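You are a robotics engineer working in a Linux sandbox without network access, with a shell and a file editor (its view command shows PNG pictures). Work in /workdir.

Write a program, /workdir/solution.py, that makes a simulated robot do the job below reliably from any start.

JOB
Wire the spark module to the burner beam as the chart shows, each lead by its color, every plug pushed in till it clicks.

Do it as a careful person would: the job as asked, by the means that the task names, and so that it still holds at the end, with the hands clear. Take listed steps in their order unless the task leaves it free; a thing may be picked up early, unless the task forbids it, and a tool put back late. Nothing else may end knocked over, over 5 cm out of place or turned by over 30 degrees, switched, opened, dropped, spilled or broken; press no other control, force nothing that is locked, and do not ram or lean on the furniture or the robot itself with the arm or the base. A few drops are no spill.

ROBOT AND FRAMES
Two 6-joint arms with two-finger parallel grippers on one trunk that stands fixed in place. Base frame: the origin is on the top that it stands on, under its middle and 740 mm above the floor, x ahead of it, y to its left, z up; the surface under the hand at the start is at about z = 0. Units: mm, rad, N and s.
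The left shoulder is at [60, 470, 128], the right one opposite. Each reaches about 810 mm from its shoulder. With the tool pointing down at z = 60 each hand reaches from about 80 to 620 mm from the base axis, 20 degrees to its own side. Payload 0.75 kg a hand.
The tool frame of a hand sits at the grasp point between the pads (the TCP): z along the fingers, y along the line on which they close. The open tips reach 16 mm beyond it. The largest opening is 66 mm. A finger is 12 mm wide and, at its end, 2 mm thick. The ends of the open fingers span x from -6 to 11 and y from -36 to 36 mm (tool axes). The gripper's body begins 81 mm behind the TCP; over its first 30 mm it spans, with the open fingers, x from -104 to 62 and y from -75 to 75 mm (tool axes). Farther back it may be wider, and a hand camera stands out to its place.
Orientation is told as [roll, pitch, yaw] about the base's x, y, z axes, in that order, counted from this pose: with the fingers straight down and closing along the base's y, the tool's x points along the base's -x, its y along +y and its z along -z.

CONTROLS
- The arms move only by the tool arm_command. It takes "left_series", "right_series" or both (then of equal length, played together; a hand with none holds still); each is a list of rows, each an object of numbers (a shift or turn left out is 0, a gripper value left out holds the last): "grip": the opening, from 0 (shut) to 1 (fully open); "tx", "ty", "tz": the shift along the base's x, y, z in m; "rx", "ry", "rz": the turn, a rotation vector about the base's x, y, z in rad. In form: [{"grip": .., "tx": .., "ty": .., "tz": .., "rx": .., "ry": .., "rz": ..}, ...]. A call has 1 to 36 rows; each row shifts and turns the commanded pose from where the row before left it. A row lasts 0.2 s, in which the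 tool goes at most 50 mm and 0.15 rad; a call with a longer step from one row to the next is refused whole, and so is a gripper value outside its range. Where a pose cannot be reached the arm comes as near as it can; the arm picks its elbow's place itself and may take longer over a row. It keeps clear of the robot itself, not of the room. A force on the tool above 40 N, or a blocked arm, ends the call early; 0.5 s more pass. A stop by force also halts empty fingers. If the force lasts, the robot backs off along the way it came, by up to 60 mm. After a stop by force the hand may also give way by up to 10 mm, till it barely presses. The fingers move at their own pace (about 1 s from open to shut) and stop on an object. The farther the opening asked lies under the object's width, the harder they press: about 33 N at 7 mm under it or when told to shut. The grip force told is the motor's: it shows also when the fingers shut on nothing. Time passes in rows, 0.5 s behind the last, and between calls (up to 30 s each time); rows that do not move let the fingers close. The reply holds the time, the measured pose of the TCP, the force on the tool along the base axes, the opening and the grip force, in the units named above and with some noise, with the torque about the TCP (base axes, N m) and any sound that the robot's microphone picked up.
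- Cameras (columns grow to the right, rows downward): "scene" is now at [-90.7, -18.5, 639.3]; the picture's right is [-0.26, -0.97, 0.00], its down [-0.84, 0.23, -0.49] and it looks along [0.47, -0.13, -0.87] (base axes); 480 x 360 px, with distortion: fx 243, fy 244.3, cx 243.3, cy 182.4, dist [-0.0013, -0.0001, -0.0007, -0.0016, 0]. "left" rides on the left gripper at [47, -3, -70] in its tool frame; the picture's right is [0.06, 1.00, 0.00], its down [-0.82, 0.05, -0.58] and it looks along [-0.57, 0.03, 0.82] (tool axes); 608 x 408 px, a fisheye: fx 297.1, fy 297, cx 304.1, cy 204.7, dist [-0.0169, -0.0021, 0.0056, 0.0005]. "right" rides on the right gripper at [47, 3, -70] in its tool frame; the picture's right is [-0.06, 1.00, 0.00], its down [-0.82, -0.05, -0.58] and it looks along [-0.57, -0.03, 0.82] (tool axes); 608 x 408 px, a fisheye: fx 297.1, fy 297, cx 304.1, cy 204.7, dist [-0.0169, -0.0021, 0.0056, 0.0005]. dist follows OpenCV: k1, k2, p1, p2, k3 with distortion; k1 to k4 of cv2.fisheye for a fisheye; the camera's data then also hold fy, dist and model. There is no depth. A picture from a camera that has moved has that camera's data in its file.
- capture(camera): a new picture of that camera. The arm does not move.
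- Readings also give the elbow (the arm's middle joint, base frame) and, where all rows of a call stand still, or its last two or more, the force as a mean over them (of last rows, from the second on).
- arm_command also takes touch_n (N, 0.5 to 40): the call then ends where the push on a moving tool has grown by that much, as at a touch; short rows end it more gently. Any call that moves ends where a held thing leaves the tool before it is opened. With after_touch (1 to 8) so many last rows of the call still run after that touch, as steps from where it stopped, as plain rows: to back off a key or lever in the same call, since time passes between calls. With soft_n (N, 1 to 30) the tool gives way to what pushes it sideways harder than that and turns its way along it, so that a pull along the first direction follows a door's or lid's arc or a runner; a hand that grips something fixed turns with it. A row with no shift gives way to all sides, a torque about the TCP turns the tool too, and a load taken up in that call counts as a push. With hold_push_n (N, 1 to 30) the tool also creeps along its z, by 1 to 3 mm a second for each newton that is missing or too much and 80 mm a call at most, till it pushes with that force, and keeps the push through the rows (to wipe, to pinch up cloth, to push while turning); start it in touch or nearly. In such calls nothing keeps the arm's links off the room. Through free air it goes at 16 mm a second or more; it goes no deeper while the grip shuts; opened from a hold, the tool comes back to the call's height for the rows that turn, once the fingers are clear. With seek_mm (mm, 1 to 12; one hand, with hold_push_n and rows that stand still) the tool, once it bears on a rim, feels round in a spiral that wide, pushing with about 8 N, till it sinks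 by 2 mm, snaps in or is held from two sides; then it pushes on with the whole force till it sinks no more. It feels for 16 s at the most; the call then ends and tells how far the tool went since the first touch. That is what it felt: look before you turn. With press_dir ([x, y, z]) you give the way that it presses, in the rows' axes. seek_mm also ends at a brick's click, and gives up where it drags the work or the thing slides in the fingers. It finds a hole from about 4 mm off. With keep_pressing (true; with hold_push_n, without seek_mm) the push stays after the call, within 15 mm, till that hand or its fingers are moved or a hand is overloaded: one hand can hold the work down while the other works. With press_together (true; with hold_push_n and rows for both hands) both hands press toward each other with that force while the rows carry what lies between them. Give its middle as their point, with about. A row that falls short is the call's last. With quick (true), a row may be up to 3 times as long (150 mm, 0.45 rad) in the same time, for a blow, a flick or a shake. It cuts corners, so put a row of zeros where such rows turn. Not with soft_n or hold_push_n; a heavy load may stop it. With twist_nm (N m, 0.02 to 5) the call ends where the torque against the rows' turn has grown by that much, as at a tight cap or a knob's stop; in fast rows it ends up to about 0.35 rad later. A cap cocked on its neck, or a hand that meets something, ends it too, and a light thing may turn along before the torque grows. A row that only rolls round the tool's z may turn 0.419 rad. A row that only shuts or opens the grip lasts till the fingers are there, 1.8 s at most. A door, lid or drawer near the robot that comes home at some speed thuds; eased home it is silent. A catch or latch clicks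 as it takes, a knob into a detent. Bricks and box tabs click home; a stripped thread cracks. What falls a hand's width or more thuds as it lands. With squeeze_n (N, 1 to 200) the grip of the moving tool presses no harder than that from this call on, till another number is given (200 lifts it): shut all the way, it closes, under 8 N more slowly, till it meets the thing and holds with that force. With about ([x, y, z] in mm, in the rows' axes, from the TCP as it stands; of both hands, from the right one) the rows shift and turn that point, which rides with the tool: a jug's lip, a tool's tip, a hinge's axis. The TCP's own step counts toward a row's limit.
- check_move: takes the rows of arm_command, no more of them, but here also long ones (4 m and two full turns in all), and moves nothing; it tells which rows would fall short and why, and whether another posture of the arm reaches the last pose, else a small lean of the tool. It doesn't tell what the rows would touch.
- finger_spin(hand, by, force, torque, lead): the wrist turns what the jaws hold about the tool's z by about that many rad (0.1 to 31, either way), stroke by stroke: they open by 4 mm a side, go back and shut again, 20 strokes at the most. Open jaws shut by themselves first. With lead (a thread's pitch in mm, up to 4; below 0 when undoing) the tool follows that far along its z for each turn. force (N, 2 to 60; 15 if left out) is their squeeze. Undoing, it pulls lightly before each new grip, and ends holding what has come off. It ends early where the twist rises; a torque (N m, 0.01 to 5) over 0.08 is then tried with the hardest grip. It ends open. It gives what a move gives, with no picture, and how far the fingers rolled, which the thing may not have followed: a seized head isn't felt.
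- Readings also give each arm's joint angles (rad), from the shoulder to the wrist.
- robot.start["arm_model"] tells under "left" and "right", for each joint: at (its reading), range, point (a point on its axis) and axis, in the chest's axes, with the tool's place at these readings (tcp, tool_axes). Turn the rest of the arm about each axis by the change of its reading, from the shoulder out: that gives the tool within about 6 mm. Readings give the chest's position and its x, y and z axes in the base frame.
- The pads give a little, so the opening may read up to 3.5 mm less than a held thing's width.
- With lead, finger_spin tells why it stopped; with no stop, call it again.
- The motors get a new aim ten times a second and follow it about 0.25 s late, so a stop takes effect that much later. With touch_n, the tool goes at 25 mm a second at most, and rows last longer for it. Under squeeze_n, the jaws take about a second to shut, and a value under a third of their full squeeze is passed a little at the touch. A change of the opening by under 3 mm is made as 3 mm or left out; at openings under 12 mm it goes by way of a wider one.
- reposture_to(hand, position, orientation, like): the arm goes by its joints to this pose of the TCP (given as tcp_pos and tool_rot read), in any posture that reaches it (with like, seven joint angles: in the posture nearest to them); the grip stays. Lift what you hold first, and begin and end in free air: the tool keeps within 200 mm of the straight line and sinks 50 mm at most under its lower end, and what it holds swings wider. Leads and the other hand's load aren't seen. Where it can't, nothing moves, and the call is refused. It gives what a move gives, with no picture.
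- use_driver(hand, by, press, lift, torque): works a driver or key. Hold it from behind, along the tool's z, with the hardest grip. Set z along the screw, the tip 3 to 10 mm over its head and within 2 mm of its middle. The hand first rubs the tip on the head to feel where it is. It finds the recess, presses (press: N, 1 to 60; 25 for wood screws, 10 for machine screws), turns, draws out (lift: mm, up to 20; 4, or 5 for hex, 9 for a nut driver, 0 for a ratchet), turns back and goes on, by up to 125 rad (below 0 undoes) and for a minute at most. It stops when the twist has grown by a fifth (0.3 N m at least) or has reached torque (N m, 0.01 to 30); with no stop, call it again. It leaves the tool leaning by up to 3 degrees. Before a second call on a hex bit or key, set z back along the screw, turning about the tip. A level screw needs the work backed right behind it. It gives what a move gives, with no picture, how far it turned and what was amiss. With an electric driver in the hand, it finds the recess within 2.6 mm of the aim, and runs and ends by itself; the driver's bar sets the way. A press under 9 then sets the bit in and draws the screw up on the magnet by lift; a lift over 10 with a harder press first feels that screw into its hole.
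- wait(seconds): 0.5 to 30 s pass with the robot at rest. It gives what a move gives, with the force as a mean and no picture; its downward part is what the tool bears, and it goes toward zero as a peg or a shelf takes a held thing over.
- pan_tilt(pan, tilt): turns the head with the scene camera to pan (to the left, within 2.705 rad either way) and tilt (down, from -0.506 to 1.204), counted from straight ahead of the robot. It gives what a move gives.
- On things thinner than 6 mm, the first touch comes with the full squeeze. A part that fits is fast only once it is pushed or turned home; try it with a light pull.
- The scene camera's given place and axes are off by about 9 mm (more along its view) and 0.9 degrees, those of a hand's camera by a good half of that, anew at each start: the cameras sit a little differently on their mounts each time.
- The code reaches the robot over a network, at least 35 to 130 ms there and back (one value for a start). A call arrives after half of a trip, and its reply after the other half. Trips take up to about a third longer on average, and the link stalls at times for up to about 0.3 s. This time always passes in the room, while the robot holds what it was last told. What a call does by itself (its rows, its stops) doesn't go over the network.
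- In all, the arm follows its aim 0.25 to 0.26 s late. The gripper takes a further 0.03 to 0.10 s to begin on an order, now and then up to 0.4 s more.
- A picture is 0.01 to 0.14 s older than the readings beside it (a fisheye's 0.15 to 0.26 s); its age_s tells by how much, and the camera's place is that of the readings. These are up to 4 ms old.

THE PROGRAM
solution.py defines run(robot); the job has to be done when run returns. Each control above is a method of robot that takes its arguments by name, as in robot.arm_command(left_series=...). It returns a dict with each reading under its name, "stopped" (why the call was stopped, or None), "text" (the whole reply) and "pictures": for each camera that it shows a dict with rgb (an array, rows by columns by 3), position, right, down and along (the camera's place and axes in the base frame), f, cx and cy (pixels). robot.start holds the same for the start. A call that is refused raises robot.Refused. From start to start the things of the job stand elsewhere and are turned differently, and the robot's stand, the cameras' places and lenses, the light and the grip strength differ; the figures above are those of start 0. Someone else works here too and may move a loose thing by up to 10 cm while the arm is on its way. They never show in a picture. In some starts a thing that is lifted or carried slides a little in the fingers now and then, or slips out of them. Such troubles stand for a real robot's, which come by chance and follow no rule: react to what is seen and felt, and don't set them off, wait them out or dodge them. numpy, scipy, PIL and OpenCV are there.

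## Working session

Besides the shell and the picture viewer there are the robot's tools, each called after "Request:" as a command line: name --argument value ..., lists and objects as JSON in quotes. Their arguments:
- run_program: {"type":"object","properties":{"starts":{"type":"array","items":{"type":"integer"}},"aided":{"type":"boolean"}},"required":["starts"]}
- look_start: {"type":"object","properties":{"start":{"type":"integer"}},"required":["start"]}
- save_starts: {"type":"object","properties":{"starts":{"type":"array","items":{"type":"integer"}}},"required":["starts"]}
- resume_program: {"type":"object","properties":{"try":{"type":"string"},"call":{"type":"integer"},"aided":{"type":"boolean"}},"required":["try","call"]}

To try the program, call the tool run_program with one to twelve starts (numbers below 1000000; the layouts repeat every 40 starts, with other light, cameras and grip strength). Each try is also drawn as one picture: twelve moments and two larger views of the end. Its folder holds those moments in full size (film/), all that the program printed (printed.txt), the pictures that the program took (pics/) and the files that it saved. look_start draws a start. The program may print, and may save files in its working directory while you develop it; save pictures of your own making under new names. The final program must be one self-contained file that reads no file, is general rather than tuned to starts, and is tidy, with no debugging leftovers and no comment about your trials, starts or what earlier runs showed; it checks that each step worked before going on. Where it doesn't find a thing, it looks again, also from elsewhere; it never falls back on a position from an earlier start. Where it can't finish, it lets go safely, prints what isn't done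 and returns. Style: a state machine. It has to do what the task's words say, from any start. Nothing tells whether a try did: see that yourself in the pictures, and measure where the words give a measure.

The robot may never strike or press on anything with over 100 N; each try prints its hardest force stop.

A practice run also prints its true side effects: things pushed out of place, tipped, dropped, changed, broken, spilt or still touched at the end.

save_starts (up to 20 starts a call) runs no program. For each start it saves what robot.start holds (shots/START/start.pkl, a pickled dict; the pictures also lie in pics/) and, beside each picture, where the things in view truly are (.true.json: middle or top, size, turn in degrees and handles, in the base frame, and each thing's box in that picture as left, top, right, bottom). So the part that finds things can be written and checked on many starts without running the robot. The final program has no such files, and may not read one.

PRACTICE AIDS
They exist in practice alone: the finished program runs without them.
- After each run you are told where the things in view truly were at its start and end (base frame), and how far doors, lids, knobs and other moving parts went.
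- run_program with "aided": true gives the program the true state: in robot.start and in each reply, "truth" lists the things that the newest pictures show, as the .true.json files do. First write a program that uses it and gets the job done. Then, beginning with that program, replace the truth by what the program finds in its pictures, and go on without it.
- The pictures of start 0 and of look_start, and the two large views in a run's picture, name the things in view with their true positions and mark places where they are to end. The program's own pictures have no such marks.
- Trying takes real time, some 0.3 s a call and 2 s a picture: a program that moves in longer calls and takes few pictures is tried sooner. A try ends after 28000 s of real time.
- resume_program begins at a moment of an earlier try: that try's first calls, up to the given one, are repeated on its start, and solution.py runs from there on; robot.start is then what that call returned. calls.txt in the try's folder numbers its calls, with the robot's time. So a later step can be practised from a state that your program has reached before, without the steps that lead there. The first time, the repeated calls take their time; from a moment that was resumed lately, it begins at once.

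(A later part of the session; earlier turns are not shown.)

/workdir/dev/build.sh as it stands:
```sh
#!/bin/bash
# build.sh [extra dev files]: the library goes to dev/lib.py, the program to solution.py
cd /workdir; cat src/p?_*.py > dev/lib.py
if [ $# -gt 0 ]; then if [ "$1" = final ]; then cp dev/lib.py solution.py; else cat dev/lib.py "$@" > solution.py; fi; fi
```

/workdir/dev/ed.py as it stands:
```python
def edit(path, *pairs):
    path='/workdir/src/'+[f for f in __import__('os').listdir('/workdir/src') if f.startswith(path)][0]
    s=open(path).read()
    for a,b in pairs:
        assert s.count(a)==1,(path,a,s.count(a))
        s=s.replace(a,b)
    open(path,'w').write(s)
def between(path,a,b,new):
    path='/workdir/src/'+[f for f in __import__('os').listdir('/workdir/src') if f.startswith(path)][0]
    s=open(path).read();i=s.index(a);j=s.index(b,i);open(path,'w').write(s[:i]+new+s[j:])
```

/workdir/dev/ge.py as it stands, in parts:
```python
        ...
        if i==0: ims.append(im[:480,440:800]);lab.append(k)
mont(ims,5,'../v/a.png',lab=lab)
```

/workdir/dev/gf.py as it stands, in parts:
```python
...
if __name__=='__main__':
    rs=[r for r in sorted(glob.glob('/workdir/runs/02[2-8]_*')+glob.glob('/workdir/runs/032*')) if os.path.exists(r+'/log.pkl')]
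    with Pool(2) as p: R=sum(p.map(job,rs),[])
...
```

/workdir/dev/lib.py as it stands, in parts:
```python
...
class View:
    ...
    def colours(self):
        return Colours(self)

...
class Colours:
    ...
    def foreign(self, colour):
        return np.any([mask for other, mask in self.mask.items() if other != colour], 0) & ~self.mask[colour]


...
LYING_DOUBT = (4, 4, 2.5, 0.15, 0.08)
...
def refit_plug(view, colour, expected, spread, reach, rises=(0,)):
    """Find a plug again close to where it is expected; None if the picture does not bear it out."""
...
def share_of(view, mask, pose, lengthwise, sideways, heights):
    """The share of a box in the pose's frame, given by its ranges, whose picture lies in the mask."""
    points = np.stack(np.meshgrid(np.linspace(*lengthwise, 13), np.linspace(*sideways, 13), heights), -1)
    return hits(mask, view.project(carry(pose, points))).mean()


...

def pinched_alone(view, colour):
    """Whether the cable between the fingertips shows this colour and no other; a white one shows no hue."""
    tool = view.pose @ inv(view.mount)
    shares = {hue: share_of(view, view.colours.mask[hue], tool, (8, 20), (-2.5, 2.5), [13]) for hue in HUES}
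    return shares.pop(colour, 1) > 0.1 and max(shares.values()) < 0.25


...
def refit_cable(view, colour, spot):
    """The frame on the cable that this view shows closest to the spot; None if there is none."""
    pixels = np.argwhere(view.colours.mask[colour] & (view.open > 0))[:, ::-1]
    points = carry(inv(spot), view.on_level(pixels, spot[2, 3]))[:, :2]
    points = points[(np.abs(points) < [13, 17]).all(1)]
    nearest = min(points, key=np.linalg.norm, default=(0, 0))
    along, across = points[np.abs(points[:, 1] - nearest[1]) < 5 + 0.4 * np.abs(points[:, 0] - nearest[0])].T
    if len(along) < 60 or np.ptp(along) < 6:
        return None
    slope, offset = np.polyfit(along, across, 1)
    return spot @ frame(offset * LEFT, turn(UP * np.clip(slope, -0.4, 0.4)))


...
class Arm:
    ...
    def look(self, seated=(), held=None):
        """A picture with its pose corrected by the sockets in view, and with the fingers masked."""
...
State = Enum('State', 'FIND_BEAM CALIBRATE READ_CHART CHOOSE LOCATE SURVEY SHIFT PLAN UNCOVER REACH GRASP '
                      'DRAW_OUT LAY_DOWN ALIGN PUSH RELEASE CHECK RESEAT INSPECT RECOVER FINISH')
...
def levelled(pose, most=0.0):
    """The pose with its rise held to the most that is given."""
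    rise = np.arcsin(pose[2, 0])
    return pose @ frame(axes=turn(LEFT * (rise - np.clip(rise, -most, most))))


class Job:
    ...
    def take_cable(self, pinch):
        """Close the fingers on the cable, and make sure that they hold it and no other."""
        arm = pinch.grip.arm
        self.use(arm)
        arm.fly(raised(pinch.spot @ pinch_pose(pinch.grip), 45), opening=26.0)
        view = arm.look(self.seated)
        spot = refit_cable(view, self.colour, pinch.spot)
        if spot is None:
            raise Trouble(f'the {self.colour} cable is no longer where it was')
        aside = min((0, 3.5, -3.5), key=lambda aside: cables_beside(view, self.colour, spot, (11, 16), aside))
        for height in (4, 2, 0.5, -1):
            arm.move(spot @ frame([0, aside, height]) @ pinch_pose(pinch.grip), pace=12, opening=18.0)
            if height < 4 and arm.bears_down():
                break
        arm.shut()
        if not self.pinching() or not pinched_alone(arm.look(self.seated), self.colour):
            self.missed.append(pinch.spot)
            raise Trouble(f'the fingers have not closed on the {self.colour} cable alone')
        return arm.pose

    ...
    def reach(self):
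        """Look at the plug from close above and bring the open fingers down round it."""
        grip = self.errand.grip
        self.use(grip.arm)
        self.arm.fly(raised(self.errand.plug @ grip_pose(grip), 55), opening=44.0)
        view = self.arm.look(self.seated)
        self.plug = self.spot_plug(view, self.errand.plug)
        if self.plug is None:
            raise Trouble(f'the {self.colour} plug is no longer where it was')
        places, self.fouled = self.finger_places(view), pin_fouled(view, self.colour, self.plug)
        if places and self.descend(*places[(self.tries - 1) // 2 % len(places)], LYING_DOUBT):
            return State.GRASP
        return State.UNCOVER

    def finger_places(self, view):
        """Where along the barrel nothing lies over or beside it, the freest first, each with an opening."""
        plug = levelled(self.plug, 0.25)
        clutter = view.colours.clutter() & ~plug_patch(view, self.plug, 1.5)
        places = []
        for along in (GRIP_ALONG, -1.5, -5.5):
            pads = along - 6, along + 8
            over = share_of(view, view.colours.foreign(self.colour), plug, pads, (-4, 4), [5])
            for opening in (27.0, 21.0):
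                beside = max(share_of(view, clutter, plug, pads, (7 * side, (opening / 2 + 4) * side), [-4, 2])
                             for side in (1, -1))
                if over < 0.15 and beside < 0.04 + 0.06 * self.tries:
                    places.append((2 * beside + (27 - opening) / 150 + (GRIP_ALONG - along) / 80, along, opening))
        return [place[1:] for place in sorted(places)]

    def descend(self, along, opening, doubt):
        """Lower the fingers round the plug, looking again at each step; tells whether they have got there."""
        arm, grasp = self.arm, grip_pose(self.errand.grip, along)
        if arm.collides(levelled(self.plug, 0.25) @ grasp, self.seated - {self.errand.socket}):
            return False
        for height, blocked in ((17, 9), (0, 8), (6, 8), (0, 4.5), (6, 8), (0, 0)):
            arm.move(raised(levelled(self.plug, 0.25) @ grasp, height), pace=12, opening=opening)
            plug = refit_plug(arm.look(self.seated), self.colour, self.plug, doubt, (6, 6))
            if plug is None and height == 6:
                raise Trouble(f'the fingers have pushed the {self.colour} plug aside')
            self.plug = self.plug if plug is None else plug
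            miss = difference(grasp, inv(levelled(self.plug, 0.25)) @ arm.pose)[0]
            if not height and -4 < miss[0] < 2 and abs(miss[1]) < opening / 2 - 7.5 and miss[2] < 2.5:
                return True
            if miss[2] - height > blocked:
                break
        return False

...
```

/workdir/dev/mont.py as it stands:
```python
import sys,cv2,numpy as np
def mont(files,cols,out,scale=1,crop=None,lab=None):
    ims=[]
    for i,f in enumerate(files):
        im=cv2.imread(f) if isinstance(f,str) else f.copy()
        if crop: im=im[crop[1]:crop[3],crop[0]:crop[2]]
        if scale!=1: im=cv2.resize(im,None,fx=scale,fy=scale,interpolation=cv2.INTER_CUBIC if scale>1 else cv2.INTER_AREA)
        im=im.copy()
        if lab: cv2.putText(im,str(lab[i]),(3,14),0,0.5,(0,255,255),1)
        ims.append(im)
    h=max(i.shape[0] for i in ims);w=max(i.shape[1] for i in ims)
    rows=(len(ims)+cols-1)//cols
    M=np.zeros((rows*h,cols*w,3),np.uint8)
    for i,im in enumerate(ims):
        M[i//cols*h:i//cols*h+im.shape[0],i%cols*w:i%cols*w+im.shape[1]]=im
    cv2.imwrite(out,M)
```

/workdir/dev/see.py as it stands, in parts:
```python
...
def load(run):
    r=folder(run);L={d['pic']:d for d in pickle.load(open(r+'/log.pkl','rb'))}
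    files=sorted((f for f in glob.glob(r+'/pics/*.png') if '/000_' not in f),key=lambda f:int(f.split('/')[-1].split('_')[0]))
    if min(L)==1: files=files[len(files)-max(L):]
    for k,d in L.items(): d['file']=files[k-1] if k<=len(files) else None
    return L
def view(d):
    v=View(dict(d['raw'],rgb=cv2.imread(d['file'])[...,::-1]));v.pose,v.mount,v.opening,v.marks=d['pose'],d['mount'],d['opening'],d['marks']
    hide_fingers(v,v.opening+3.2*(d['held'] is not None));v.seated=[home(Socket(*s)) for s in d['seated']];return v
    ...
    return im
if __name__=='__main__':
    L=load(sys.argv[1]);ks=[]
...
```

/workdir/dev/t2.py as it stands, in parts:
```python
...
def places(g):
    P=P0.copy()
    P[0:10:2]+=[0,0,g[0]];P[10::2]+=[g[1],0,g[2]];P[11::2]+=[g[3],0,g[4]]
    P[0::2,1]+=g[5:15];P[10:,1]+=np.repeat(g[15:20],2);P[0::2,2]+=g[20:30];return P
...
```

View /workdir/v/a.png

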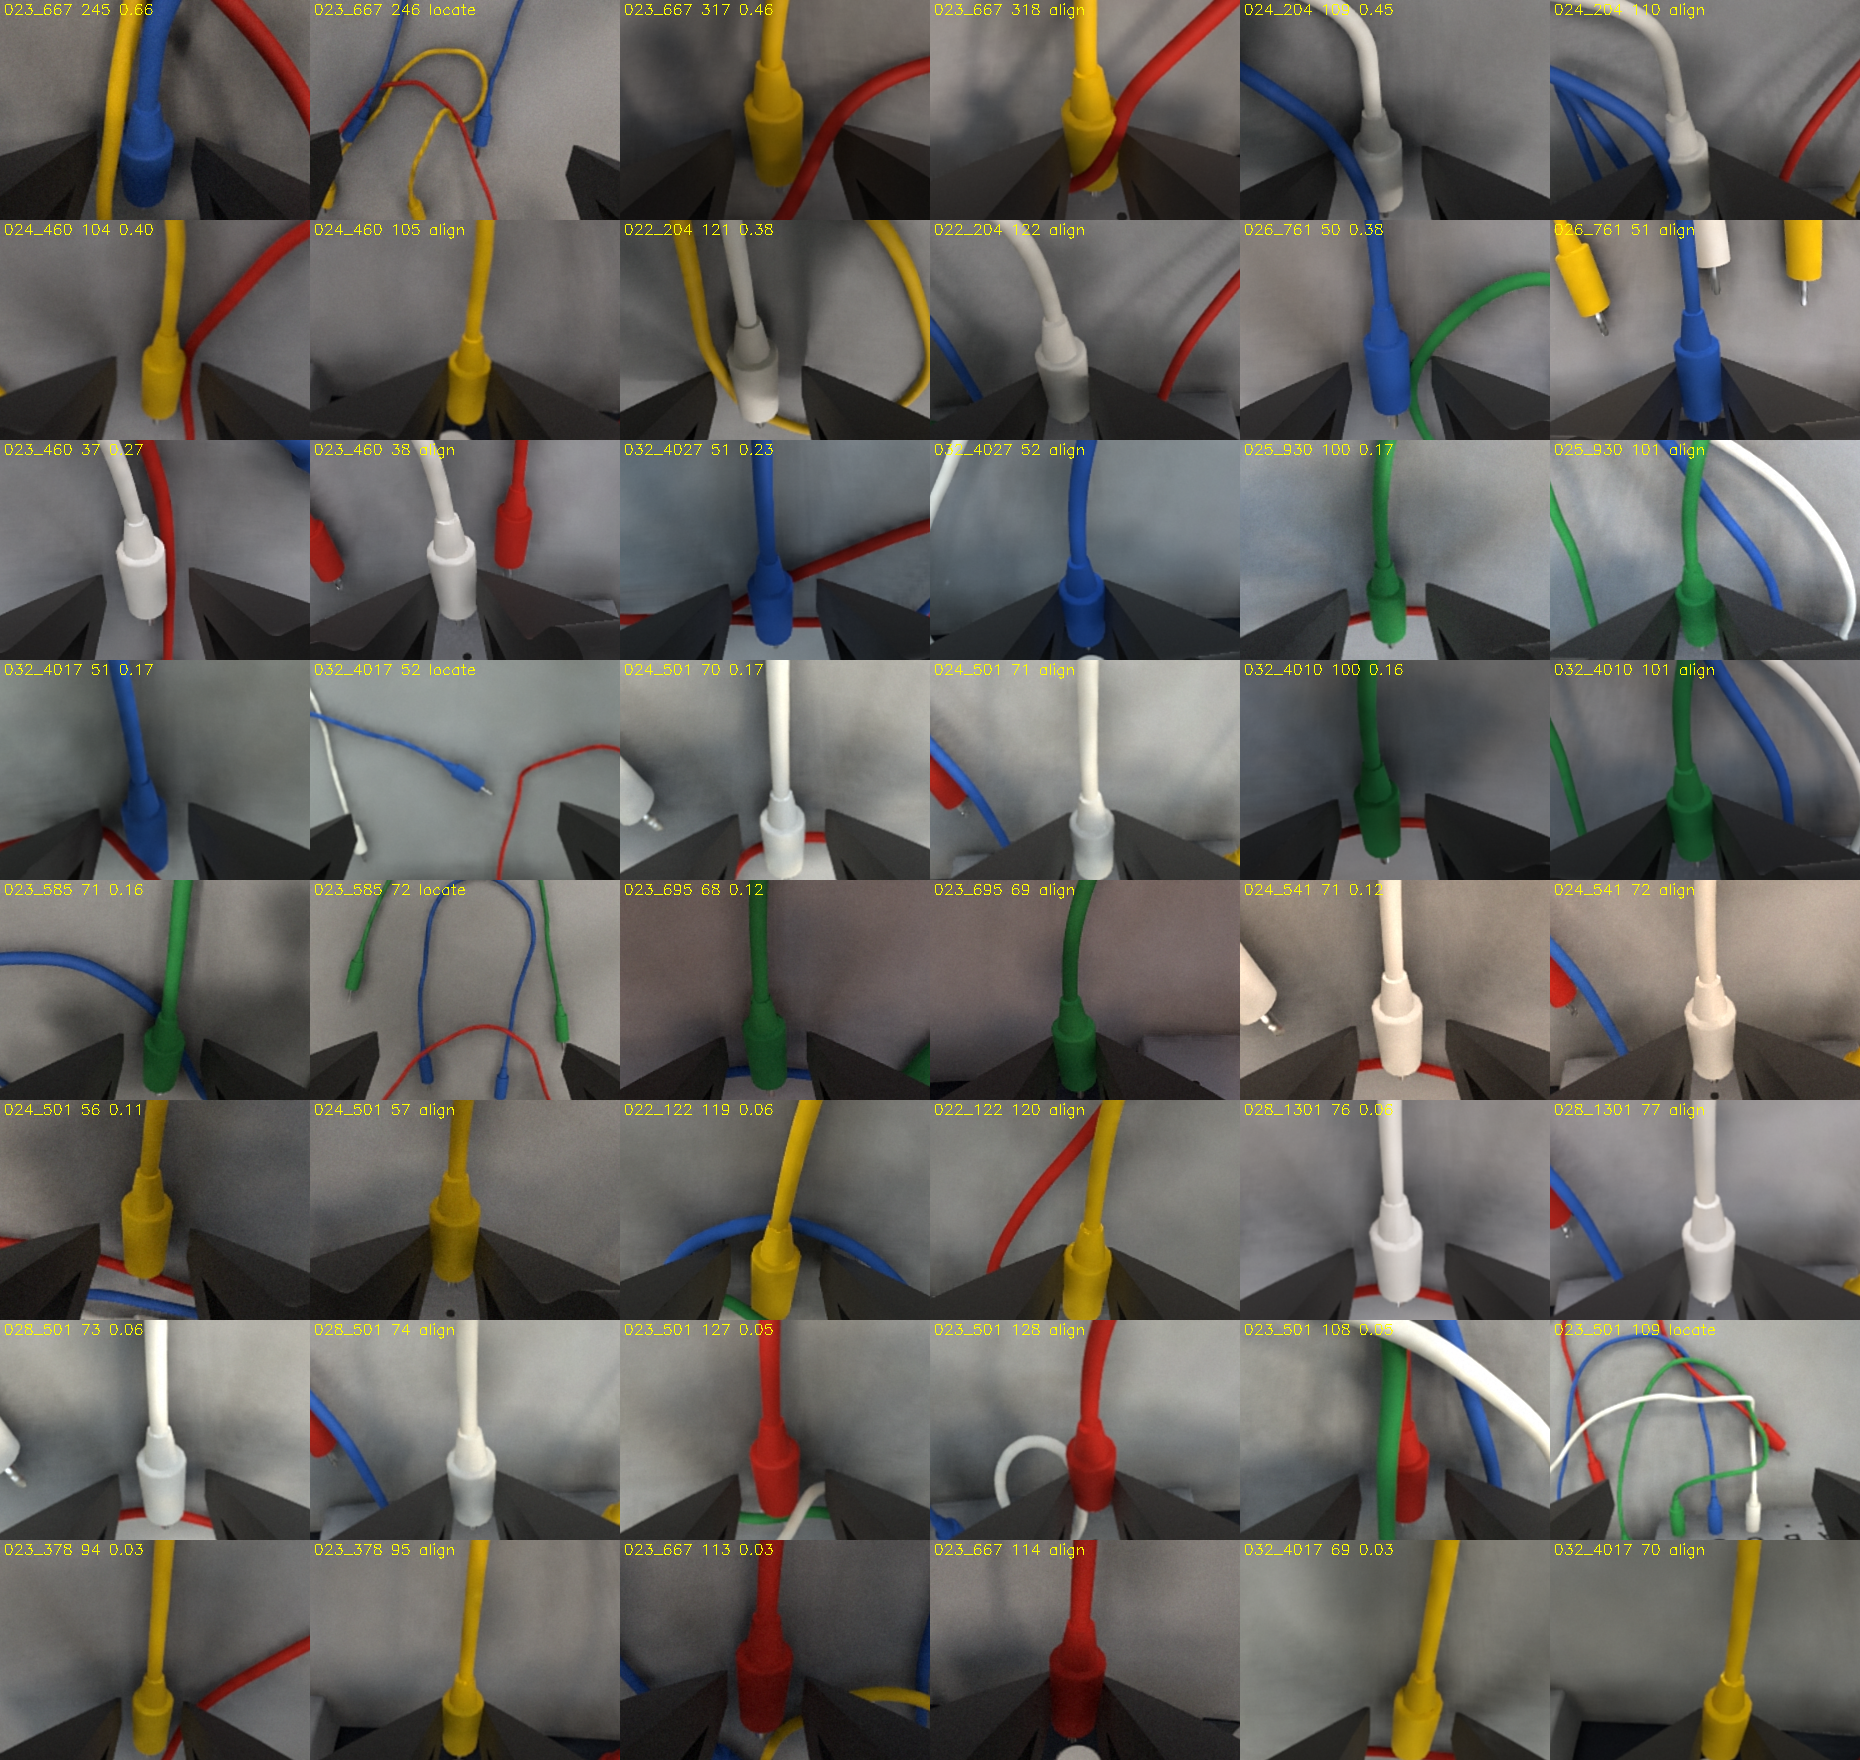

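```bash
cd /workdir/dev; cat > gg.py <<'E'
from see import *
import os
from multiprocessing import Pool
def job(r):
    run=os.path.basename(r).replace('start','');L=load(run);ks=sorted(L);res=[]
    for p,k in zip(ks,ks[1:]):
        d=L[k];n=L.get(k+1)
        if d['state']=='reach' and L[p]['state']!='reach' and n and n['state']=='reach' and n['fits']:
            plug=levelled(n['fits'][0][1],.25);v=view(d);j=k
            while L.get(j+1) and L[j+1]['state']=='reach': j+=1
            res.append((run,k,j,d['colour'],share_of(v,v.colours.foreign(d['colour']),plug,(0,14),(-4,4),[5]),share_of(v,v.colours.foreign(d['colour']),plug,(-12,14),(-4,4),[5])))
    return res
if __name__=='__main__':
    rs=[r for r in sorted(glob.glob('/workdir/runs/02[2-8]_*')+glob.glob('/workdir/runs/032*')) if os.path.exists(r+'/log.pkl')]
    with Pool(2) as p: R=sum(p.map(job,rs),[])
    print(len(R));R=sorted([r for r in R if r[5]>.03],key=lambda r:-r[5]);ims=[];lab=[];print(len(R))
    for run,k,j,c,f,g in R[:16]:
        L=load(run)
        for i in (k,j,j+1): ims.append(cv2.imread(L[i]['file'])[:220,150:460]);lab.append(f'{run} {i} {f:.2f} {g:.2f}' if i==k else f"{i} {L[i]['state']}")
    mont(ims,6,'../v/a.png',lab=lab)
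E
OMP_NUM_THREADS=1 python gg.py
```

```text
808
8
```

View /workdir/v/a.png

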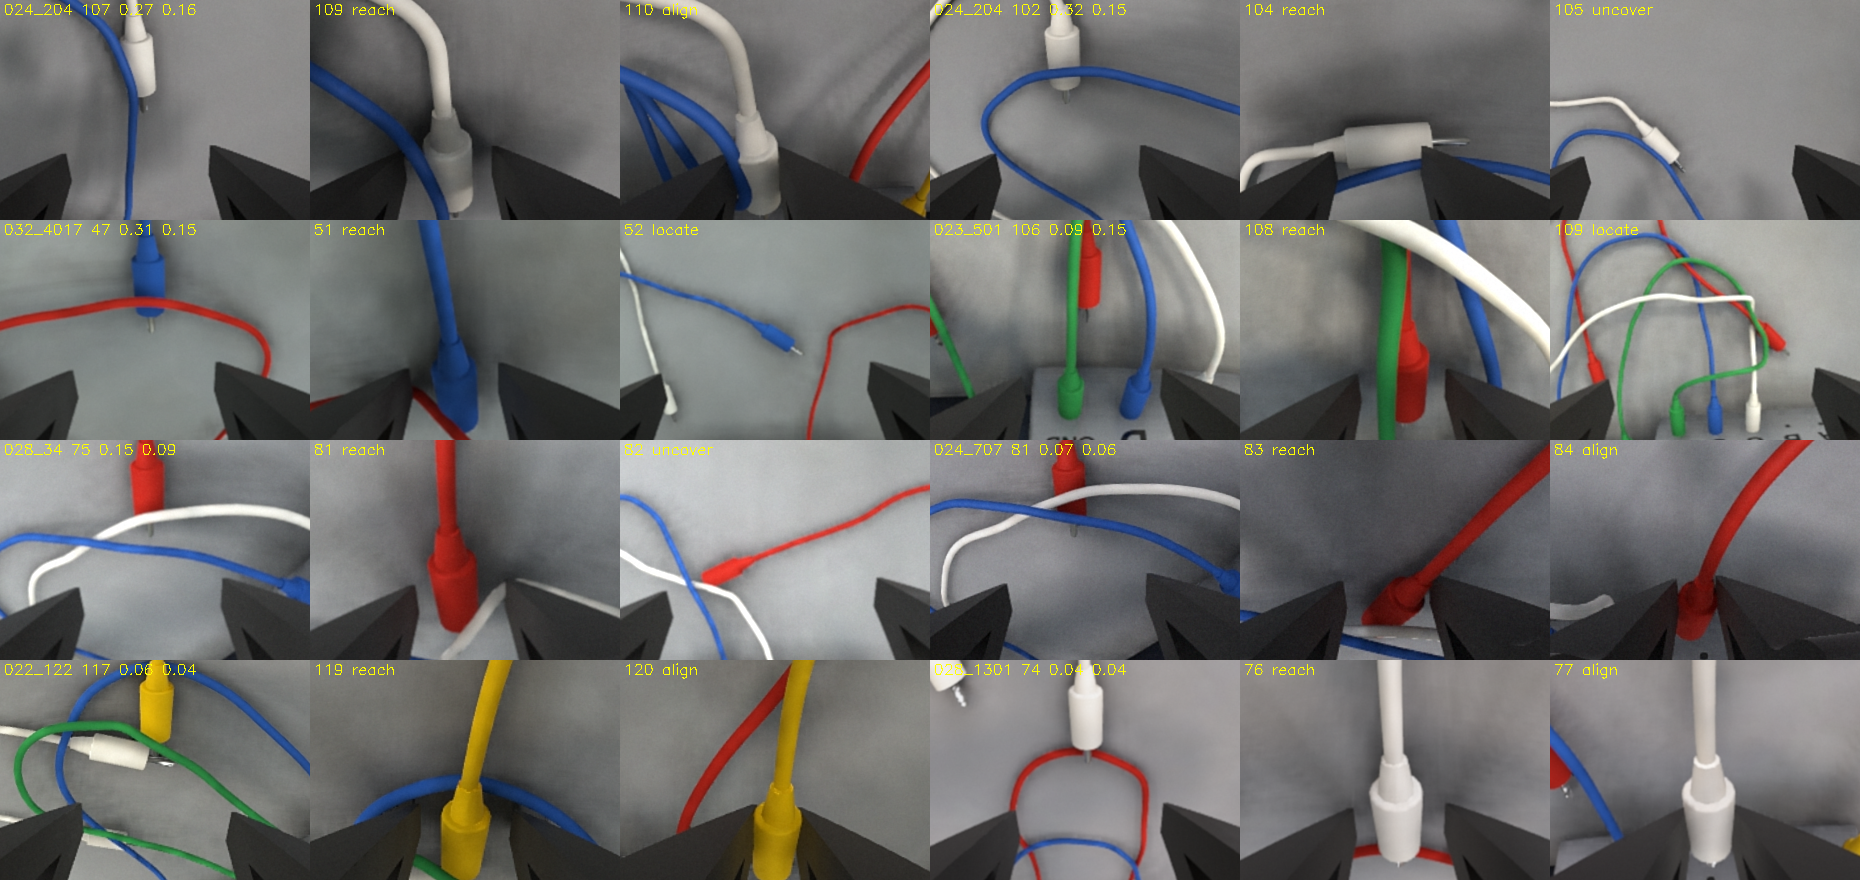

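```bash
cd /workdir/dev; python - <<'E'
from ed import *
edit('p3',('''def pinched_alone(view, colour):''','''def between_pads(view, colour):
    """How much of the room between an open finger and a plug is taken by a cable of another hue."""
    tool, half = view.pose @ inv(view.mount), view.opening / 2
    others = view.colours.foreign(colour) & ~view.colours.mask['white'] & (view.open > 0)
    return max(share_of(view, others, tool, (-4, 12), (side * (half - 6), side * half), [10, 15]) for side in (1, -1))


def pinched_alone(view, colour):'''))
edit('p5',('''        if places and self.descend(*places[(self.tries - 1) // 2 % len(places)], LYING_DOUBT):
            return State.GRASP
''','''        view = places and self.descend(*places[(self.tries - 1) // 2 % len(places)], LYING_DOUBT)
        if view and between_pads(view, self.colour) < 0.1 + 0.1 * self.tries:
            return State.GRASP
'''),('''        plug = levelled(self.plug, 0.25)
        clutter = view''','''        plug, foreign = levelled(self.plug, 0.25), view.colours.foreign(self.colour)
        if share_of(view, foreign, plug, (-12, 14), (-4, 4), [5]) > 0.03 + 0.02 * self.tries:
            return []
        clutter = view'''),('''share_of(view, view.colours.foreign(self.colour), plug, pads, (-4, 4), [5])''','''share_of(view, foreign, plug, pads, (-4, 4), [5])'''),
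('''looking again at each step; tells whether they have got there."""''','''looking again at each step; gives the view once they are there."""'''),
('''self.seated - {self.errand.socket}):
            return False
''','''self.seated - {self.errand.socket}):
            return None
'''),('''            plug = refit_plug(arm.look(self.seated), self.colour, self.plug, doubt, (6, 6))
''','''            view = arm.look(self.seated)
            plug = refit_plug(view, self.colour, self.plug, doubt, (6, 6))
'''),('''and miss[2] < 2.5:
                return True
''','''and miss[2] < 2.5:
                return view
'''),('''                break
        return False
''','''                break
        return None
'''))
E
./build.sh dev/debug.py; awk 'length>120' lib.py; sed -n '/    def reach(self)/,/    def grasp(self)/p' lib.py; python -c "import lib"
```

```text
    def reach(self):
        """Look at the plug from close above and bring the open fingers down round it."""
        grip = self.errand.grip
        self.use(grip.arm)
        self.arm.fly(raised(self.errand.plug @ grip_pose(grip), 55), opening=44.0)
        view = self.arm.look(self.seated)
        self.plug = self.spot_plug(view, self.errand.plug)
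        if self.plug is None:
            raise Trouble(f'the {self.colour} plug is no longer where it was')
        places, self.fouled = self.finger_places(view), pin_fouled(view, self.colour, self.plug)
        view = places and self.descend(*places[(self.tries - 1) // 2 % len(places)], LYING_DOUBT)
        if view and between_pads(view, self.colour) < 0.1 + 0.1 * self.tries:
            return State.GRASP
        return State.UNCOVER

    def finger_places(self, view):
        """Where along the barrel nothing lies over or beside it, the freest first, each with an opening."""
        plug, foreign = levelled(self.plug, 0.25), view.colours.foreign(self.colour)
        if share_of(view, foreign, plug, (-12, 14), (-4, 4), [5]) > 0.03 + 0.02 * self.tries:
            return []
        clutter = view.colours.clutter() & ~plug_patch(view, self.plug, 1.5)
        places = []
        for along in (GRIP_ALONG, -1.5, -5.5):
            pads = along - 6, along + 8
            over = share_of(view, foreign, plug, pads, (-4, 4), [5])
            for opening in (27.0, 21.0):
                beside = max(share_of(view, clutter, plug, pads, (7 * side, (opening / 2 + 4) * side), [-4, 2])
                             for side in (1, -1))
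                if over < 0.15 and beside < 0.04 + 0.06 * self.tries:
                    places.append((2 * beside + (27 - opening) / 150 + (GRIP_ALONG - along) / 80, along, opening))
        return [place[1:] for place in sorted(places)]

    def descend(self, along, opening, doubt):
        """Lower the fingers round the plug, looking again at each step; gives the view once they are there."""
        arm, grasp = self.arm, grip_pose(self.errand.grip, along)
        if arm.collides(levelled(self.plug, 0.25) @ grasp, self.seated - {self.errand.socket}):
            return None
        for height, blocked in ((17, 9), (0, 8), (6, 8), (0, 4.5), (6, 8), (0, 0)):
            arm.move(raised(levelled(self.plug, 0.25) @ grasp, height), pace=12, opening=opening)
            view = arm.look(self.seated)
            plug = refit_plug(view, self.colour, self.plug, doubt, (6, 6))
            if plug is None and height == 6:
                raise Trouble(f'the fingers have pushed the {self.colour} plug aside')
            self.plug = self.plug if plug is None else plug
            miss = difference(grasp, inv(levelled(self.plug, 0.25)) @ arm.pose)[0]
            if not height and -4 < miss[0] < 2 and abs(miss[1]) < opening / 2 - 7.5 and miss[2] < 2.5:
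                return view
            if miss[2] - height > blocked:
                break
        return None

    def grasp(self):
```

Request:
run_program --starts '[4017,34,4044,4067,4060,4061,4042,4073,4081,4057]' --aided true

```text
start 4017: the program ran to its end; ended at 856 s after 436 calls; force stops 0; side effects: none; picture: runs/033_start4017/film.png
truly, at the start (base frame, mm): red lead middle [255.0, -87.0, 4.0]; red plug middle [377.0, -82.0, 6.0], turned -106.0 degrees; red plug middle [355.0, -159.0, 7.0], turned -106.0 degrees; yellow lead middle [167.0, -291.0, 4.0]; yellow plug middle [286.0, -317.0, 7.0], turned -123.0 degrees; yellow plug middle [246.0, -387.0, 7.0], turned -122.0 degrees; blue lead middle [169.0, -29.0, 3.0]; blue plug middle [292.0, -15.0, 7.0], turned -102.0 degrees; blue plug middle [275.0, -93.0, 7.0], turned -102.0 degrees; white lead middle [254.0, -252.0, 3.0]; white plug middle [365.0, -198.0, 7.0], turned -83.0 degrees; white plug middle [375.0, -278.0, 7.0], turned -83.0 degrees; green lead middle [260.0, 237.0, 3.0]; green plug middle [382.0, 260.0, 7.0], turned -98.0 degrees; green plug middle [370.0, 181.0, 7.0], turned -98.0 degrees
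truly, at the end (base frame, mm): red lead middle [338.0, 46.0, 15.0]; red plug middle [459.0, 145.0, 32.0], turned -90.0 degrees; red plug middle [427.0, -66.0, 32.0], turned -90.0 degrees; yellow lead middle [330.0, 31.0, 16.0]; yellow plug middle [459.0, 65.0, 32.0], turned -90.0 degrees; yellow plug middle [427.0, -32.0, 32.0], turned -90.0 degrees; blue lead middle [332.0, -219.0, 14.0]; blue plug middle [427.0, -134.0, 32.0], turned -90.0 degrees; blue plug middle [459.0, -285.0, 32.0], turned -90.0 degrees; white lead middle [346.0, -234.0, 18.0]; white plug middle [427.0, -100.0, 32.0], turned -90.0 degrees; white plug middle [459.0, -355.0, 32.0], turned -90.0 degrees; green lead middle [330.0, -214.0, 18.0]; green plug middle [427.0, -168.0, 32.0], turned -90.0 degrees; green plug middle [459.0, -220.0, 32.0], turned -90.0 degrees
All leads are plugged in as the chart shows.
calls 436 pics 141 sim 855.5 real 1754 red:2 PUSH:10 white:4 blue:3 UNCOVER:1 yellow:3 SHIFT:3 green:4 LAY_DOWN:1

start 34: the program ran to its end; ended at 830 s after 444 calls; force stops 0; side effects: none; picture: runs/033_start34/film.png
truly, at the start (base frame, mm): red lead middle [320.0, 20.0, 3.0]; red plug middle [436.0, -21.0, 7.0], turned -129.0 degrees; red plug middle [387.0, -83.0, 7.0], turned -128.0 degrees; yellow lead middle [235.0, -281.0, 3.0]; yellow plug middle [356.0, -304.0, 7.0], turned -119.0 degrees; yellow plug middle [317.0, -373.0, 7.0], turned -119.0 degrees; blue lead middle [242.0, 122.0, 4.0]; blue plug middle [366.0, 108.0, 7.0], turned -114.0 degrees; blue plug middle [331.0, 38.0, 7.0], turned -115.0 degrees; white lead middle [351.0, -159.0, 3.0]; white plug middle [474.0, -155.0, 7.0], turned -107.0 degrees; white plug middle [451.0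, -231.0, 7.0], turned -107.0 degrees; green lead middle [251.0, 234.0, 3.0]; green plug middle [359.0, 294.0, 7.0], turned -80.0 degrees; green plug middle [373.0, 215.0, 7.0], turned -80.0 degrees
truly, at the end (base frame, mm): red lead middle [388.0, 98.0, 15.0]; red plug middle [509.0, 195.0, 32.0], turned -90.0 degrees; red plug middle [476.0, -16.0, 32.0], turned -90.0 degrees; yellow lead middle [380.0, 81.0, 16.0]; yellow plug middle [509.0, 115.0, 32.0], turned -90.0 degrees; yellow plug middle [477.0, 18.0, 32.0], turned -90.0 degrees; blue lead middle [382.0, -171.0, 16.0]; blue plug middle [477.0, -84.0, 32.0], turned -90.0 degrees; blue plug middle [509.0, -235.0, 32.0], turned -90.0 degrees; white lead middle [443.0, -151.0, 25.0]; white plug middle [477.0, -50.0, 32.0], turned -91.0 degrees; white plug middle [509.0, -305.0, 32.0], turned -90.0 degrees; green lead middle [380.0, -164.0, 18.0]; green plug middle [477.0, -118.0, 32.0], turned -90.0 degrees; green plug middle [509.0, -170.0, 32.0], turned -90.0 degrees
ALIGN: the red plug has shifted too far in the fingers
All leads are plugged in as the chart shows.
calls 444 pics 144 sim 830.1 real 1717 red:4 white:2 PUSH:10 blue:4 SHIFT:3 LAY_DOWN:1 RECOVER:1 yellow:3 green:3

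start 4044: the program ran to its end; ended at 923 s after 478 calls; force stops 0; side effects: none; picture: runs/033_start4044/film.png
truly, at the start (base frame, mm): red lead middle [286.0, -51.0, 3.0]; red plug middle [396.0, 8.0, 7.0], turned -81.0 degrees; red plug middle [407.0, -71.0, 7.0], turned -82.0 degrees; yellow lead middle [235.0, -261.0, 4.0]; yellow plug middle [358.0, -273.0, 7.0], turned -115.0 degrees; yellow plug middle [325.0, -347.0, 6.0], turned -115.0 degrees; blue lead middle [201.0, 0.0, 4.0]; blue plug middle [328.0, 32.0, 7.0], turned -94.0 degrees; blue plug middle [305.0, -58.0, 7.0], turned -94.0 degrees; white lead middle [251.0, -241.0, 4.0]; white plug middle [326.0, -142.0, 7.0], turned -55.0 degrees; white plug middle [368.0, -208.0, 6.0], turned -55.0 degrees; green lead middle [253.0, 160.0, 3.0]; green plug middle [325.0, 261.0, 7.0], turned -54.0 degrees; green plug middle [372.0, 195.0, 7.0], turned -54.0 degrees
truly, at the end (base frame, mm): red lead middle [388.0, 96.0, 15.0]; red plug middle [509.0, 195.0, 32.0], turned -90.0 degrees; red plug middle [477.0, -16.0, 32.0], turned -90.0 degrees; yellow lead middle [380.0, 81.0, 16.0]; yellow plug middle [509.0, 115.0, 32.0], turned -90.0 degrees; yellow plug middle [477.0, 18.0, 32.0], turned -90.0 degrees; blue lead middle [383.0, -172.0, 14.0]; blue plug middle [477.0, -84.0, 32.0], turned -90.0 degrees; blue plug middle [509.0, -235.0, 32.0], turned -90.0 degrees; white lead middle [396.0, -182.0, 18.0]; white plug middle [477.0, -50.0, 32.0], turned -90.0 degrees; white plug middle [509.0, -305.0, 32.0], turned -90.0 degrees; green lead middle [380.0, -164.0, 17.0]; green plug middle [477.0, -118.0, 32.0], turned -90.0 degrees; green plug middle [509.0, -170.0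, 32.0], turned -90.0 degrees
All leads are plugged in as the chart shows.
calls 478 pics 156 sim 923.0 real 1911 red:4 white:4 blue:2 PUSH:11 SHIFT:4 yellow:3 green:3 GND:1 RESEAT:1

start 4067: the program ran to its end; ended at 916 s after 461 calls; force stops 0; side effects: none; picture: runs/033_start4067/film.png
truly, at the start (base frame, mm): red lead middle [312.0, -6.0, 4.0]; red plug middle [433.0, -32.0, 6.0], turned -121.0 degrees; red plug middle [391.0, -100.0, 6.0], turned -121.0 degrees; yellow lead middle [346.0, -323.0, 3.0]; yellow plug middle [470.0, -329.0, 7.0], turned -112.0 degrees; yellow plug middle [440.0, -403.0, 7.0], turned -112.0 degrees; blue lead middle [277.0, 53.0, 3.0]; blue plug middle [391.0, 103.0, 7.0], turned -86.0 degrees; blue plug middle [396.0, 24.0, 7.0], turned -88.0 degrees; white lead middle [353.0, -138.0, 3.0]; white plug middle [473.0, -167.0, 7.0], turned -122.0 degrees; white plug middle [431.0, -234.0, 7.0], turned -122.0 degrees; green lead middle [323.0, 247.0, 3.0]; green plug middle [444.0, 273.0, 7.0], turned -97.0 degrees; green plug middle [434.0, 193.0, 7.0], turned -97.0 degrees
truly, at the end (base frame, mm): red lead middle [388.0, 94.0, 18.0]; red plug middle [477.0, -16.0, 32.0], turned 90.0 degrees; red plug middle [509.0, 195.0, 32.0], turned 90.0 degrees; yellow lead middle [379.0, 81.0, 17.0]; yellow plug middle [509.0, 115.0, 32.0], turned -90.0 degrees; yellow plug middle [477.0, 18.0, 32.0], turned -90.0 degrees; blue lead middle [382.0, -169.0, 15.0]; blue plug middle [477.0, -84.0, 32.0], turned -90.0 degrees; blue plug middle [509.0, -235.0, 32.0], turned -90.0 degrees; white lead middle [396.0, -183.0, 15.0]; white plug middle [477.0, -50.0, 32.0], turned -90.0 degrees; white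 plug middle [509.0, -305.0, 32.0], turned -90.0 degrees; green lead middle [380.0, -162.0, 17.0]; green plug middle [477.0, -118.0, 32.0], turned -91.0 degrees; green plug middle [509.0, -170.0, 32.0], turned -90.0 degrees
All leads are plugged in as the chart shows.
calls 461 pics 148 sim 915.9 real 1804 red:4 white:3 SHIFT:5 PUSH:10 blue:3 yellow:3 green:3

start 4060: the program ran to its end; ended at 904 s after 446 calls; force stops 1, the hardest at 40 N; side effects: none; picture: runs/033_start4060/film.png
truly, at the start (base frame, mm): red lead middle [316.0, -66.0, 3.0]; red plug middle [434.0, -29.0, 7.0], turned -91.0 degrees; red plug middle [432.0, -109.0, 7.0], turned -92.0 degrees; yellow lead middle [284.0, -254.0, 3.0]; yellow plug middle [406.0, -268.0, 7.0], turned -115.0 degrees; yellow plug middle [372.0, -340.0, 7.0], turned -115.0 degrees; blue lead middle [192.0, -57.0, 4.0]; blue plug middle [288.0, 28.0, 7.0], turned -64.0 degrees; blue plug middle [309.0, -49.0, 7.0], turned -66.0 degrees; white lead middle [211.0, -137.0, 4.0]; white plug middle [331.0, -126.0, 6.0], turned -102.0 degrees; white plug middle [319.0, -202.0, 7.0], turned -103.0 degrees; green lead middle [333.0, 272.0, 3.0]; green plug middle [456.0, 281.0, 7.0], turned -105.0 degrees; green plug middle [436.0, 203.0, 7.0], turned -105.0 degrees
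truly, at the end (base frame, mm): red lead middle [388.0, 97.0, 16.0]; red plug middle [509.0, 195.0, 32.0], turned -90.0 degrees; red plug middle [477.0, -16.0, 32.0], turned -90.0 degrees; yellow lead middle [380.0, 80.0, 17.0]; yellow plug middle [509.0, 115.0, 32.0], turned -90.0 degrees; yellow plug middle [477.0, 18.0, 32.0], turned -89.0 degrees; blue lead middle [382.0, -168.0, 14.0]; blue plug middle [477.0, -84.0, 32.0], turned -90.0 degrees; blue plug middle [509.0, -235.0, 32.0], turned -90.0 degrees; white lead middle [396.0, -183.0, 18.0]; white plug middle [477.0, -50.0, 32.0], turned -90.0 degrees; white plug middle [509.0, -305.0, 32.0], turned -90.0 degrees; green lead middle [380.0, -163.0, 17.0]; green plug middle [477.0, -118.0, 32.0], turned -90.0 degrees; green plug middle [509.0, -170.0, 32.0], turned -90.0 degrees
All leads are plugged in as the chart shows.
calls 446 pics 144 sim 904.3 real 1875 red:4 white:4 blue:3 SHIFT:5 PUSH:10 yellow:3 green:3

start 4061: the program ran to its end; ended at 981 s after 512 calls; force stops 0; side effects: none; picture: runs/033_start4061/film.png
truly, at the start (base frame, mm): red lead middle [311.0, -163.0, 3.0]; red plug middle [420.0, -112.0, 7.0], turned -86.0 degrees; red plug middle [435.0, -191.0, 7.0], turned -86.0 degrees; yellow lead middle [279.0, -273.0, 4.0]; yellow plug middle [402.0, -281.0, 7.0], turned -110.0 degrees; yellow plug middle [371.0, -353.0, 7.0], turned -115.0 degrees; blue lead middle [220.0, 97.0, 3.0]; blue plug middle [344.0, 101.0, 7.0], turned -107.0 degrees; blue plug middle [320.0, 24.0, 7.0], turned -107.0 degrees; white lead middle [258.0, -199.0, 5.0]; white plug middle [379.0, -156.0, 6.0], turned -83.0 degrees; white plug middle [370.0, -225.0, 7.0],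 turned -81.0 degrees; green lead middle [367.0, 293.0, 3.0]; green plug middle [488.0, 316.0, 7.0], turned -98.0 degrees; green plug middle [477.0, 236.0, 7.0], turned -98.0 degrees
truly, at the end (base frame, mm): red lead middle [387.0, 96.0, 18.0]; red plug middle [509.0, 195.0, 32.0], turned -90.0 degrees; red plug middle [477.0, -16.0, 32.0], turned -90.0 degrees; yellow lead middle [380.0, 81.0, 14.0]; yellow plug middle [509.0, 115.0, 32.0], turned -90.0 degrees; yellow plug middle [477.0, 18.0, 32.0], turned -90.0 degrees; blue lead middle [382.0, -169.0, 13.0]; blue plug middle [477.0, -84.0, 32.0], turned -90.0 degrees; blue plug middle [509.0, -235.0, 32.0], turned -90.0 degrees; white lead middle [396.0, -180.0, 18.0]; white plug middle [477.0, -50.0, 32.0], turned -90.0 degrees; white plug middle [509.0, -305.0, 32.0], turned -90.0 degrees; green lead middle [380.0, -163.0, 17.0]; green plug middle [477.0, -118.0, 32.0], turned -90.0 degrees; green plug middle [509.0, -170.0, 32.0], turned -90.0 degrees
ALIGN: the red plug does not line up with its socket
All leads are plugged in as the chart shows.
calls 512 pics 169 sim 980.7 real 2024 white:6 red:5 blue:2 PUSH:10 yellow:3 SHIFT:4 LAY_DOWN:1 UNCOVER:1 RECOVER:1 green:3

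start 4042: the program ran to its end; ended at 849 s after 426 calls; force stops 0; side effects: none; picture: runs/033_start4042/film.png
truly, at the start (base frame, mm): red lead middle [274.0, -12.0, 4.0]; red plug middle [397.0, -12.0, 7.0], turned -108.0 degrees; red plug middle [372.0, -88.0, 7.0], turned -109.0 degrees; yellow lead middle [223.0, -262.0, 3.0]; yellow plug middle [352.0, -272.0, 7.0], turned -118.0 degrees; yellow plug middle [308.0, -342.0, 7.0], turned -105.0 degrees; blue lead middle [334.0, 52.0, 3.0]; blue plug middle [430.0, 129.0, 7.0], turned -70.0 degrees; blue plug middle [457.0, 54.0, 7.0], turned -70.0 degrees; white lead middle [252.0, -219.0, 4.0]; white plug middle [343.0, -136.0, 6.0], turned -68.0 degrees; white plug middle [375.0, -210.0, 6.0], turned -67.0 degrees; green lead middle [207.0, 141.0, 3.0]; green plug middle [322.0, 187.0, 7.0], turned -87.0 degrees; green plug middle [326.0, 107.0, 7.0], turned -87.0 degrees
truly, at the end (base frame, mm): red lead middle [388.0, 97.0, 15.0]; red plug middle [509.0, 195.0, 32.0], turned -90.0 degrees; red plug middle [477.0, -16.0, 32.0], turned -90.0 degrees; yellow lead middle [379.0, 80.0, 17.0]; yellow plug middle [509.0, 115.0, 32.0], turned -90.0 degrees; yellow plug middle [477.0, 18.0, 32.0], turned -90.0 degrees; blue lead middle [387.0, -184.0, 18.0]; white lead middle [395.0, -182.0, 22.0]; white plug middle [477.0, -50.0, 32.0], turned -90.0 degrees; white plug middle [509.0, -305.0, 32.0], turned -90.0 degrees; green lead middle [380.0, -160.0, 14.0]
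All leads are plugged in as the chart shows.
calls 426 pics 137 sim 848.6 real 1788 red:2 PUSH:10 white:4 blue:4 green:3 SHIFT:4 yellow:3

start 4073: the program ran to its end; ended at 967 s after 523 calls; force stops 0; side effects: none; picture: runs/033_start4073/film.png
truly, at the start (base frame, mm): red lead middle [310.0, 54.0, 4.0]; red plug middle [428.0, 85.0, 7.0], turned -95.0 degrees; red plug middle [422.0, 6.0, 7.0], turned -95.0 degrees; yellow lead middle [336.0, -366.0, 3.0]; yellow plug middle [456.0, -334.0, 7.0], turned -94.0 degrees; yellow plug middle [450.0, -414.0, 7.0], turned -94.0 degrees; blue lead middle [226.0, -36.0, 3.0]; blue plug middle [335.0, 21.0, 7.0], turned -82.0 degrees; blue plug middle [347.0, -59.0, 7.0], turned -82.0 degrees; white lead middle [326.0, -253.0, 3.0]; white plug middle [432.0, -190.0, 7.0], turned -78.0 degrees; white plug middle [449.0, -268.0, 7.0], turned -78.0 degrees; green lead middle [328.0, 201.0, 3.0]; green plug middle [410.0, 294.0, 7.0], turned -60.0 degrees; green plug middle [450.0, 225.0, 7.0], turned -60.0 degrees
truly, at the end (base frame, mm): red lead middle [453.0, 31.0, 31.0]; red plug middle [508.0, 195.0, 32.0], turned -89.0 degrees; red plug middle [477.0, -16.0, 32.0], turned -90.0 degrees; yellow lead middle [379.0, 77.0, 16.0]; yellow plug middle [509.0, 115.0, 32.0], turned -90.0 degrees; yellow plug middle [477.0, 18.0, 32.0], turned -90.0 degrees; blue lead middle [382.0, -168.0, 13.0]; blue plug middle [476.0, -81.0, 31.0], turned -91.0 degrees; white lead middle [396.0, -182.0, 18.0]; white plug middle [477.0, -50.0, 32.0], turned -90.0 degrees; white plug middle [509.0, -305.0, 32.0], turned -90.0 degrees; green lead middle [380.0, -162.0, 17.0]
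REACH: the fingers have pushed the blue plug aside
RESEAT: the fingers do not get down round the blue plug
All leads are plugged in as the chart shows.
calls 523 pics 181 sim 967.3 real 2004 blue:4 red:2 PUSH:11 RECOVER:2 white:3 SHIFT:3 yellow:4 LAY_DOWN:1 green:3 D:2 RESEAT:2

start 4081: the program ran to its end; ended at 985 s after 498 calls; force stops 1, the hardest at 40 N; side effects: none; picture: runs/033_start4081/film.png
truly, at the start (base frame, mm): red lead middle [211.0, -62.0, 3.0]; red plug middle [333.0, -47.0, 7.0], turned -102.0 degrees; red plug middle [317.0, -125.0, 7.0], turned -102.0 degrees; yellow lead middle [261.0, -300.0, 4.0]; yellow plug middle [373.0, -247.0, 6.0], turned -84.0 degrees; yellow plug middle [382.0, -327.0, 6.0], turned -84.0 degrees; blue lead middle [227.0, 54.0, 4.0]; blue plug middle [343.0, 73.0, 6.0], turned -98.0 degrees; blue plug middle [343.0, 26.0, 7.0], turned -87.0 degrees; white lead middle [247.0, -253.0, 3.0]; white plug middle [359.0, -201.0, 7.0], turned -84.0 degrees; white plug middle [368.0, -281.0, 7.0], turned -84.0 degrees; green lead middle [297.0, 70.0, 3.0]; green plug middle [405.0, 127.0, 7.0], turned -84.0 degrees; green plug middle [421.0, 48.0, 7.0], turned -81.0 degrees
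truly, at the end (base frame, mm): red lead middle [338.0, 47.0, 16.0]; red plug middle [459.0, 145.0, 32.0], turned -90.0 degrees; red plug middle [427.0, -66.0, 32.0], turned -90.0 degrees; yellow lead middle [331.0, 37.0, 17.0]; yellow plug middle [459.0, 65.0, 32.0], turned -90.0 degrees; yellow plug middle [427.0, -32.0, 32.0], turned -90.0 degrees; blue lead middle [332.0, -219.0, 15.0]; blue plug middle [427.0, -134.0, 32.0], turned -90.0 degrees; blue plug middle [459.0, -285.0, 32.0], turned -90.0 degrees; white lead middle [345.0, -233.0, 21.0]; white plug middle [427.0, -100.0, 32.0], turned -90.0 degrees; white plug middle [459.0, -355.0, 32.0], turned -90.0 degrees; green lead middle [329.0, -209.0, 17.0]; green plug middle [427.0, -168.0, 32.0], turned -90.0 degrees; green plug middle [459.0, -220.0, 32.0], turned -90.0 degrees
SHIFT: the right arm was stopped: stopped in row 1 (right hand): the force on the tool passed its limit at 40 N (the readings are from after the stop); the commanded pose is now the measured one
UNCOVER: there is no room for the yellow plug
ALIGN: the yellow plug has shifted too far in the fingers
All leads are plugged in as the chart shows.
calls 498 pics 161 sim 985.1 real 1995 white:4 red:2 PUSH:10 blue:3 SHIFT:5 green:3 yellow:7 RECOVER:3 UNCOVER:2

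start 4057: the program ran to its end; ended at 979 s after 499 calls; force stops 0; side effects: none; picture: runs/033_start4057/film.png
truly, at the start (base frame, mm): red lead middle [255.0, -87.0, 4.0]; red plug middle [377.0, -82.0, 6.0], turned -106.0 degrees; red plug middle [355.0, -159.0, 7.0], turned -106.0 degrees; yellow lead middle [167.0, -291.0, 4.0]; yellow plug middle [286.0, -317.0, 7.0], turned -123.0 degrees; yellow plug middle [246.0, -387.0, 7.0], turned -122.0 degrees; blue lead middle [169.0, -29.0, 3.0]; blue plug middle [292.0, -15.0, 7.0], turned -102.0 degrees; blue plug middle [275.0, -93.0, 7.0], turned -102.0 degrees; white lead middle [254.0, -252.0, 3.0]; white plug middle [365.0, -198.0, 7.0], turned -83.0 degrees; white plug middle [375.0, -278.0, 7.0], turned -83.0 degrees; green lead middle [260.0, 237.0, 3.0]; green plug middle [382.0, 260.0, 7.0], turned -98.0 degrees; green plug middle [370.0, 181.0, 7.0], turned -98.0 degrees
truly, at the end (base frame, mm): red lead middle [338.0, 46.0, 15.0]; red plug middle [459.0, 145.0, 32.0], turned -89.0 degrees; red plug middle [427.0, -66.0, 32.0], turned -90.0 degrees; yellow lead middle [330.0, 31.0, 16.0]; yellow plug middle [459.0, 65.0, 32.0], turned -90.0 degrees; yellow plug middle [427.0, -32.0, 32.0], turned -90.0 degrees; blue lead middle [332.0, -220.0, 13.0]; blue plug middle [427.0, -134.0, 32.0], turned -90.0 degrees; blue plug middle [458.0, -285.0, 32.0], turned -90.0 degrees; white lead middle [346.0, -233.0, 18.0]; white plug middle [427.0, -100.0, 32.0], turned -90.0 degrees; white plug middle [459.0, -355.0, 32.0], turned -90.0 degrees; green lead middle [330.0, -214.0, 17.0]; green plug middle [427.0, -168.0, 32.0], turned -90.0 degrees; green plug middle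 [459.0, -220.0, 32.0], turned -90.0 degrees
SHIFT: the white cable is no longer where it was
All leads are plugged in as the chart shows.
calls 499 pics 160 sim 979.0 real 1961 red:2 PUSH:10 white:5 blue:3 SHIFT:5 yellow:5 LAY_DOWN:2 UNCOVER:1 RECOVER:1 green:4
```

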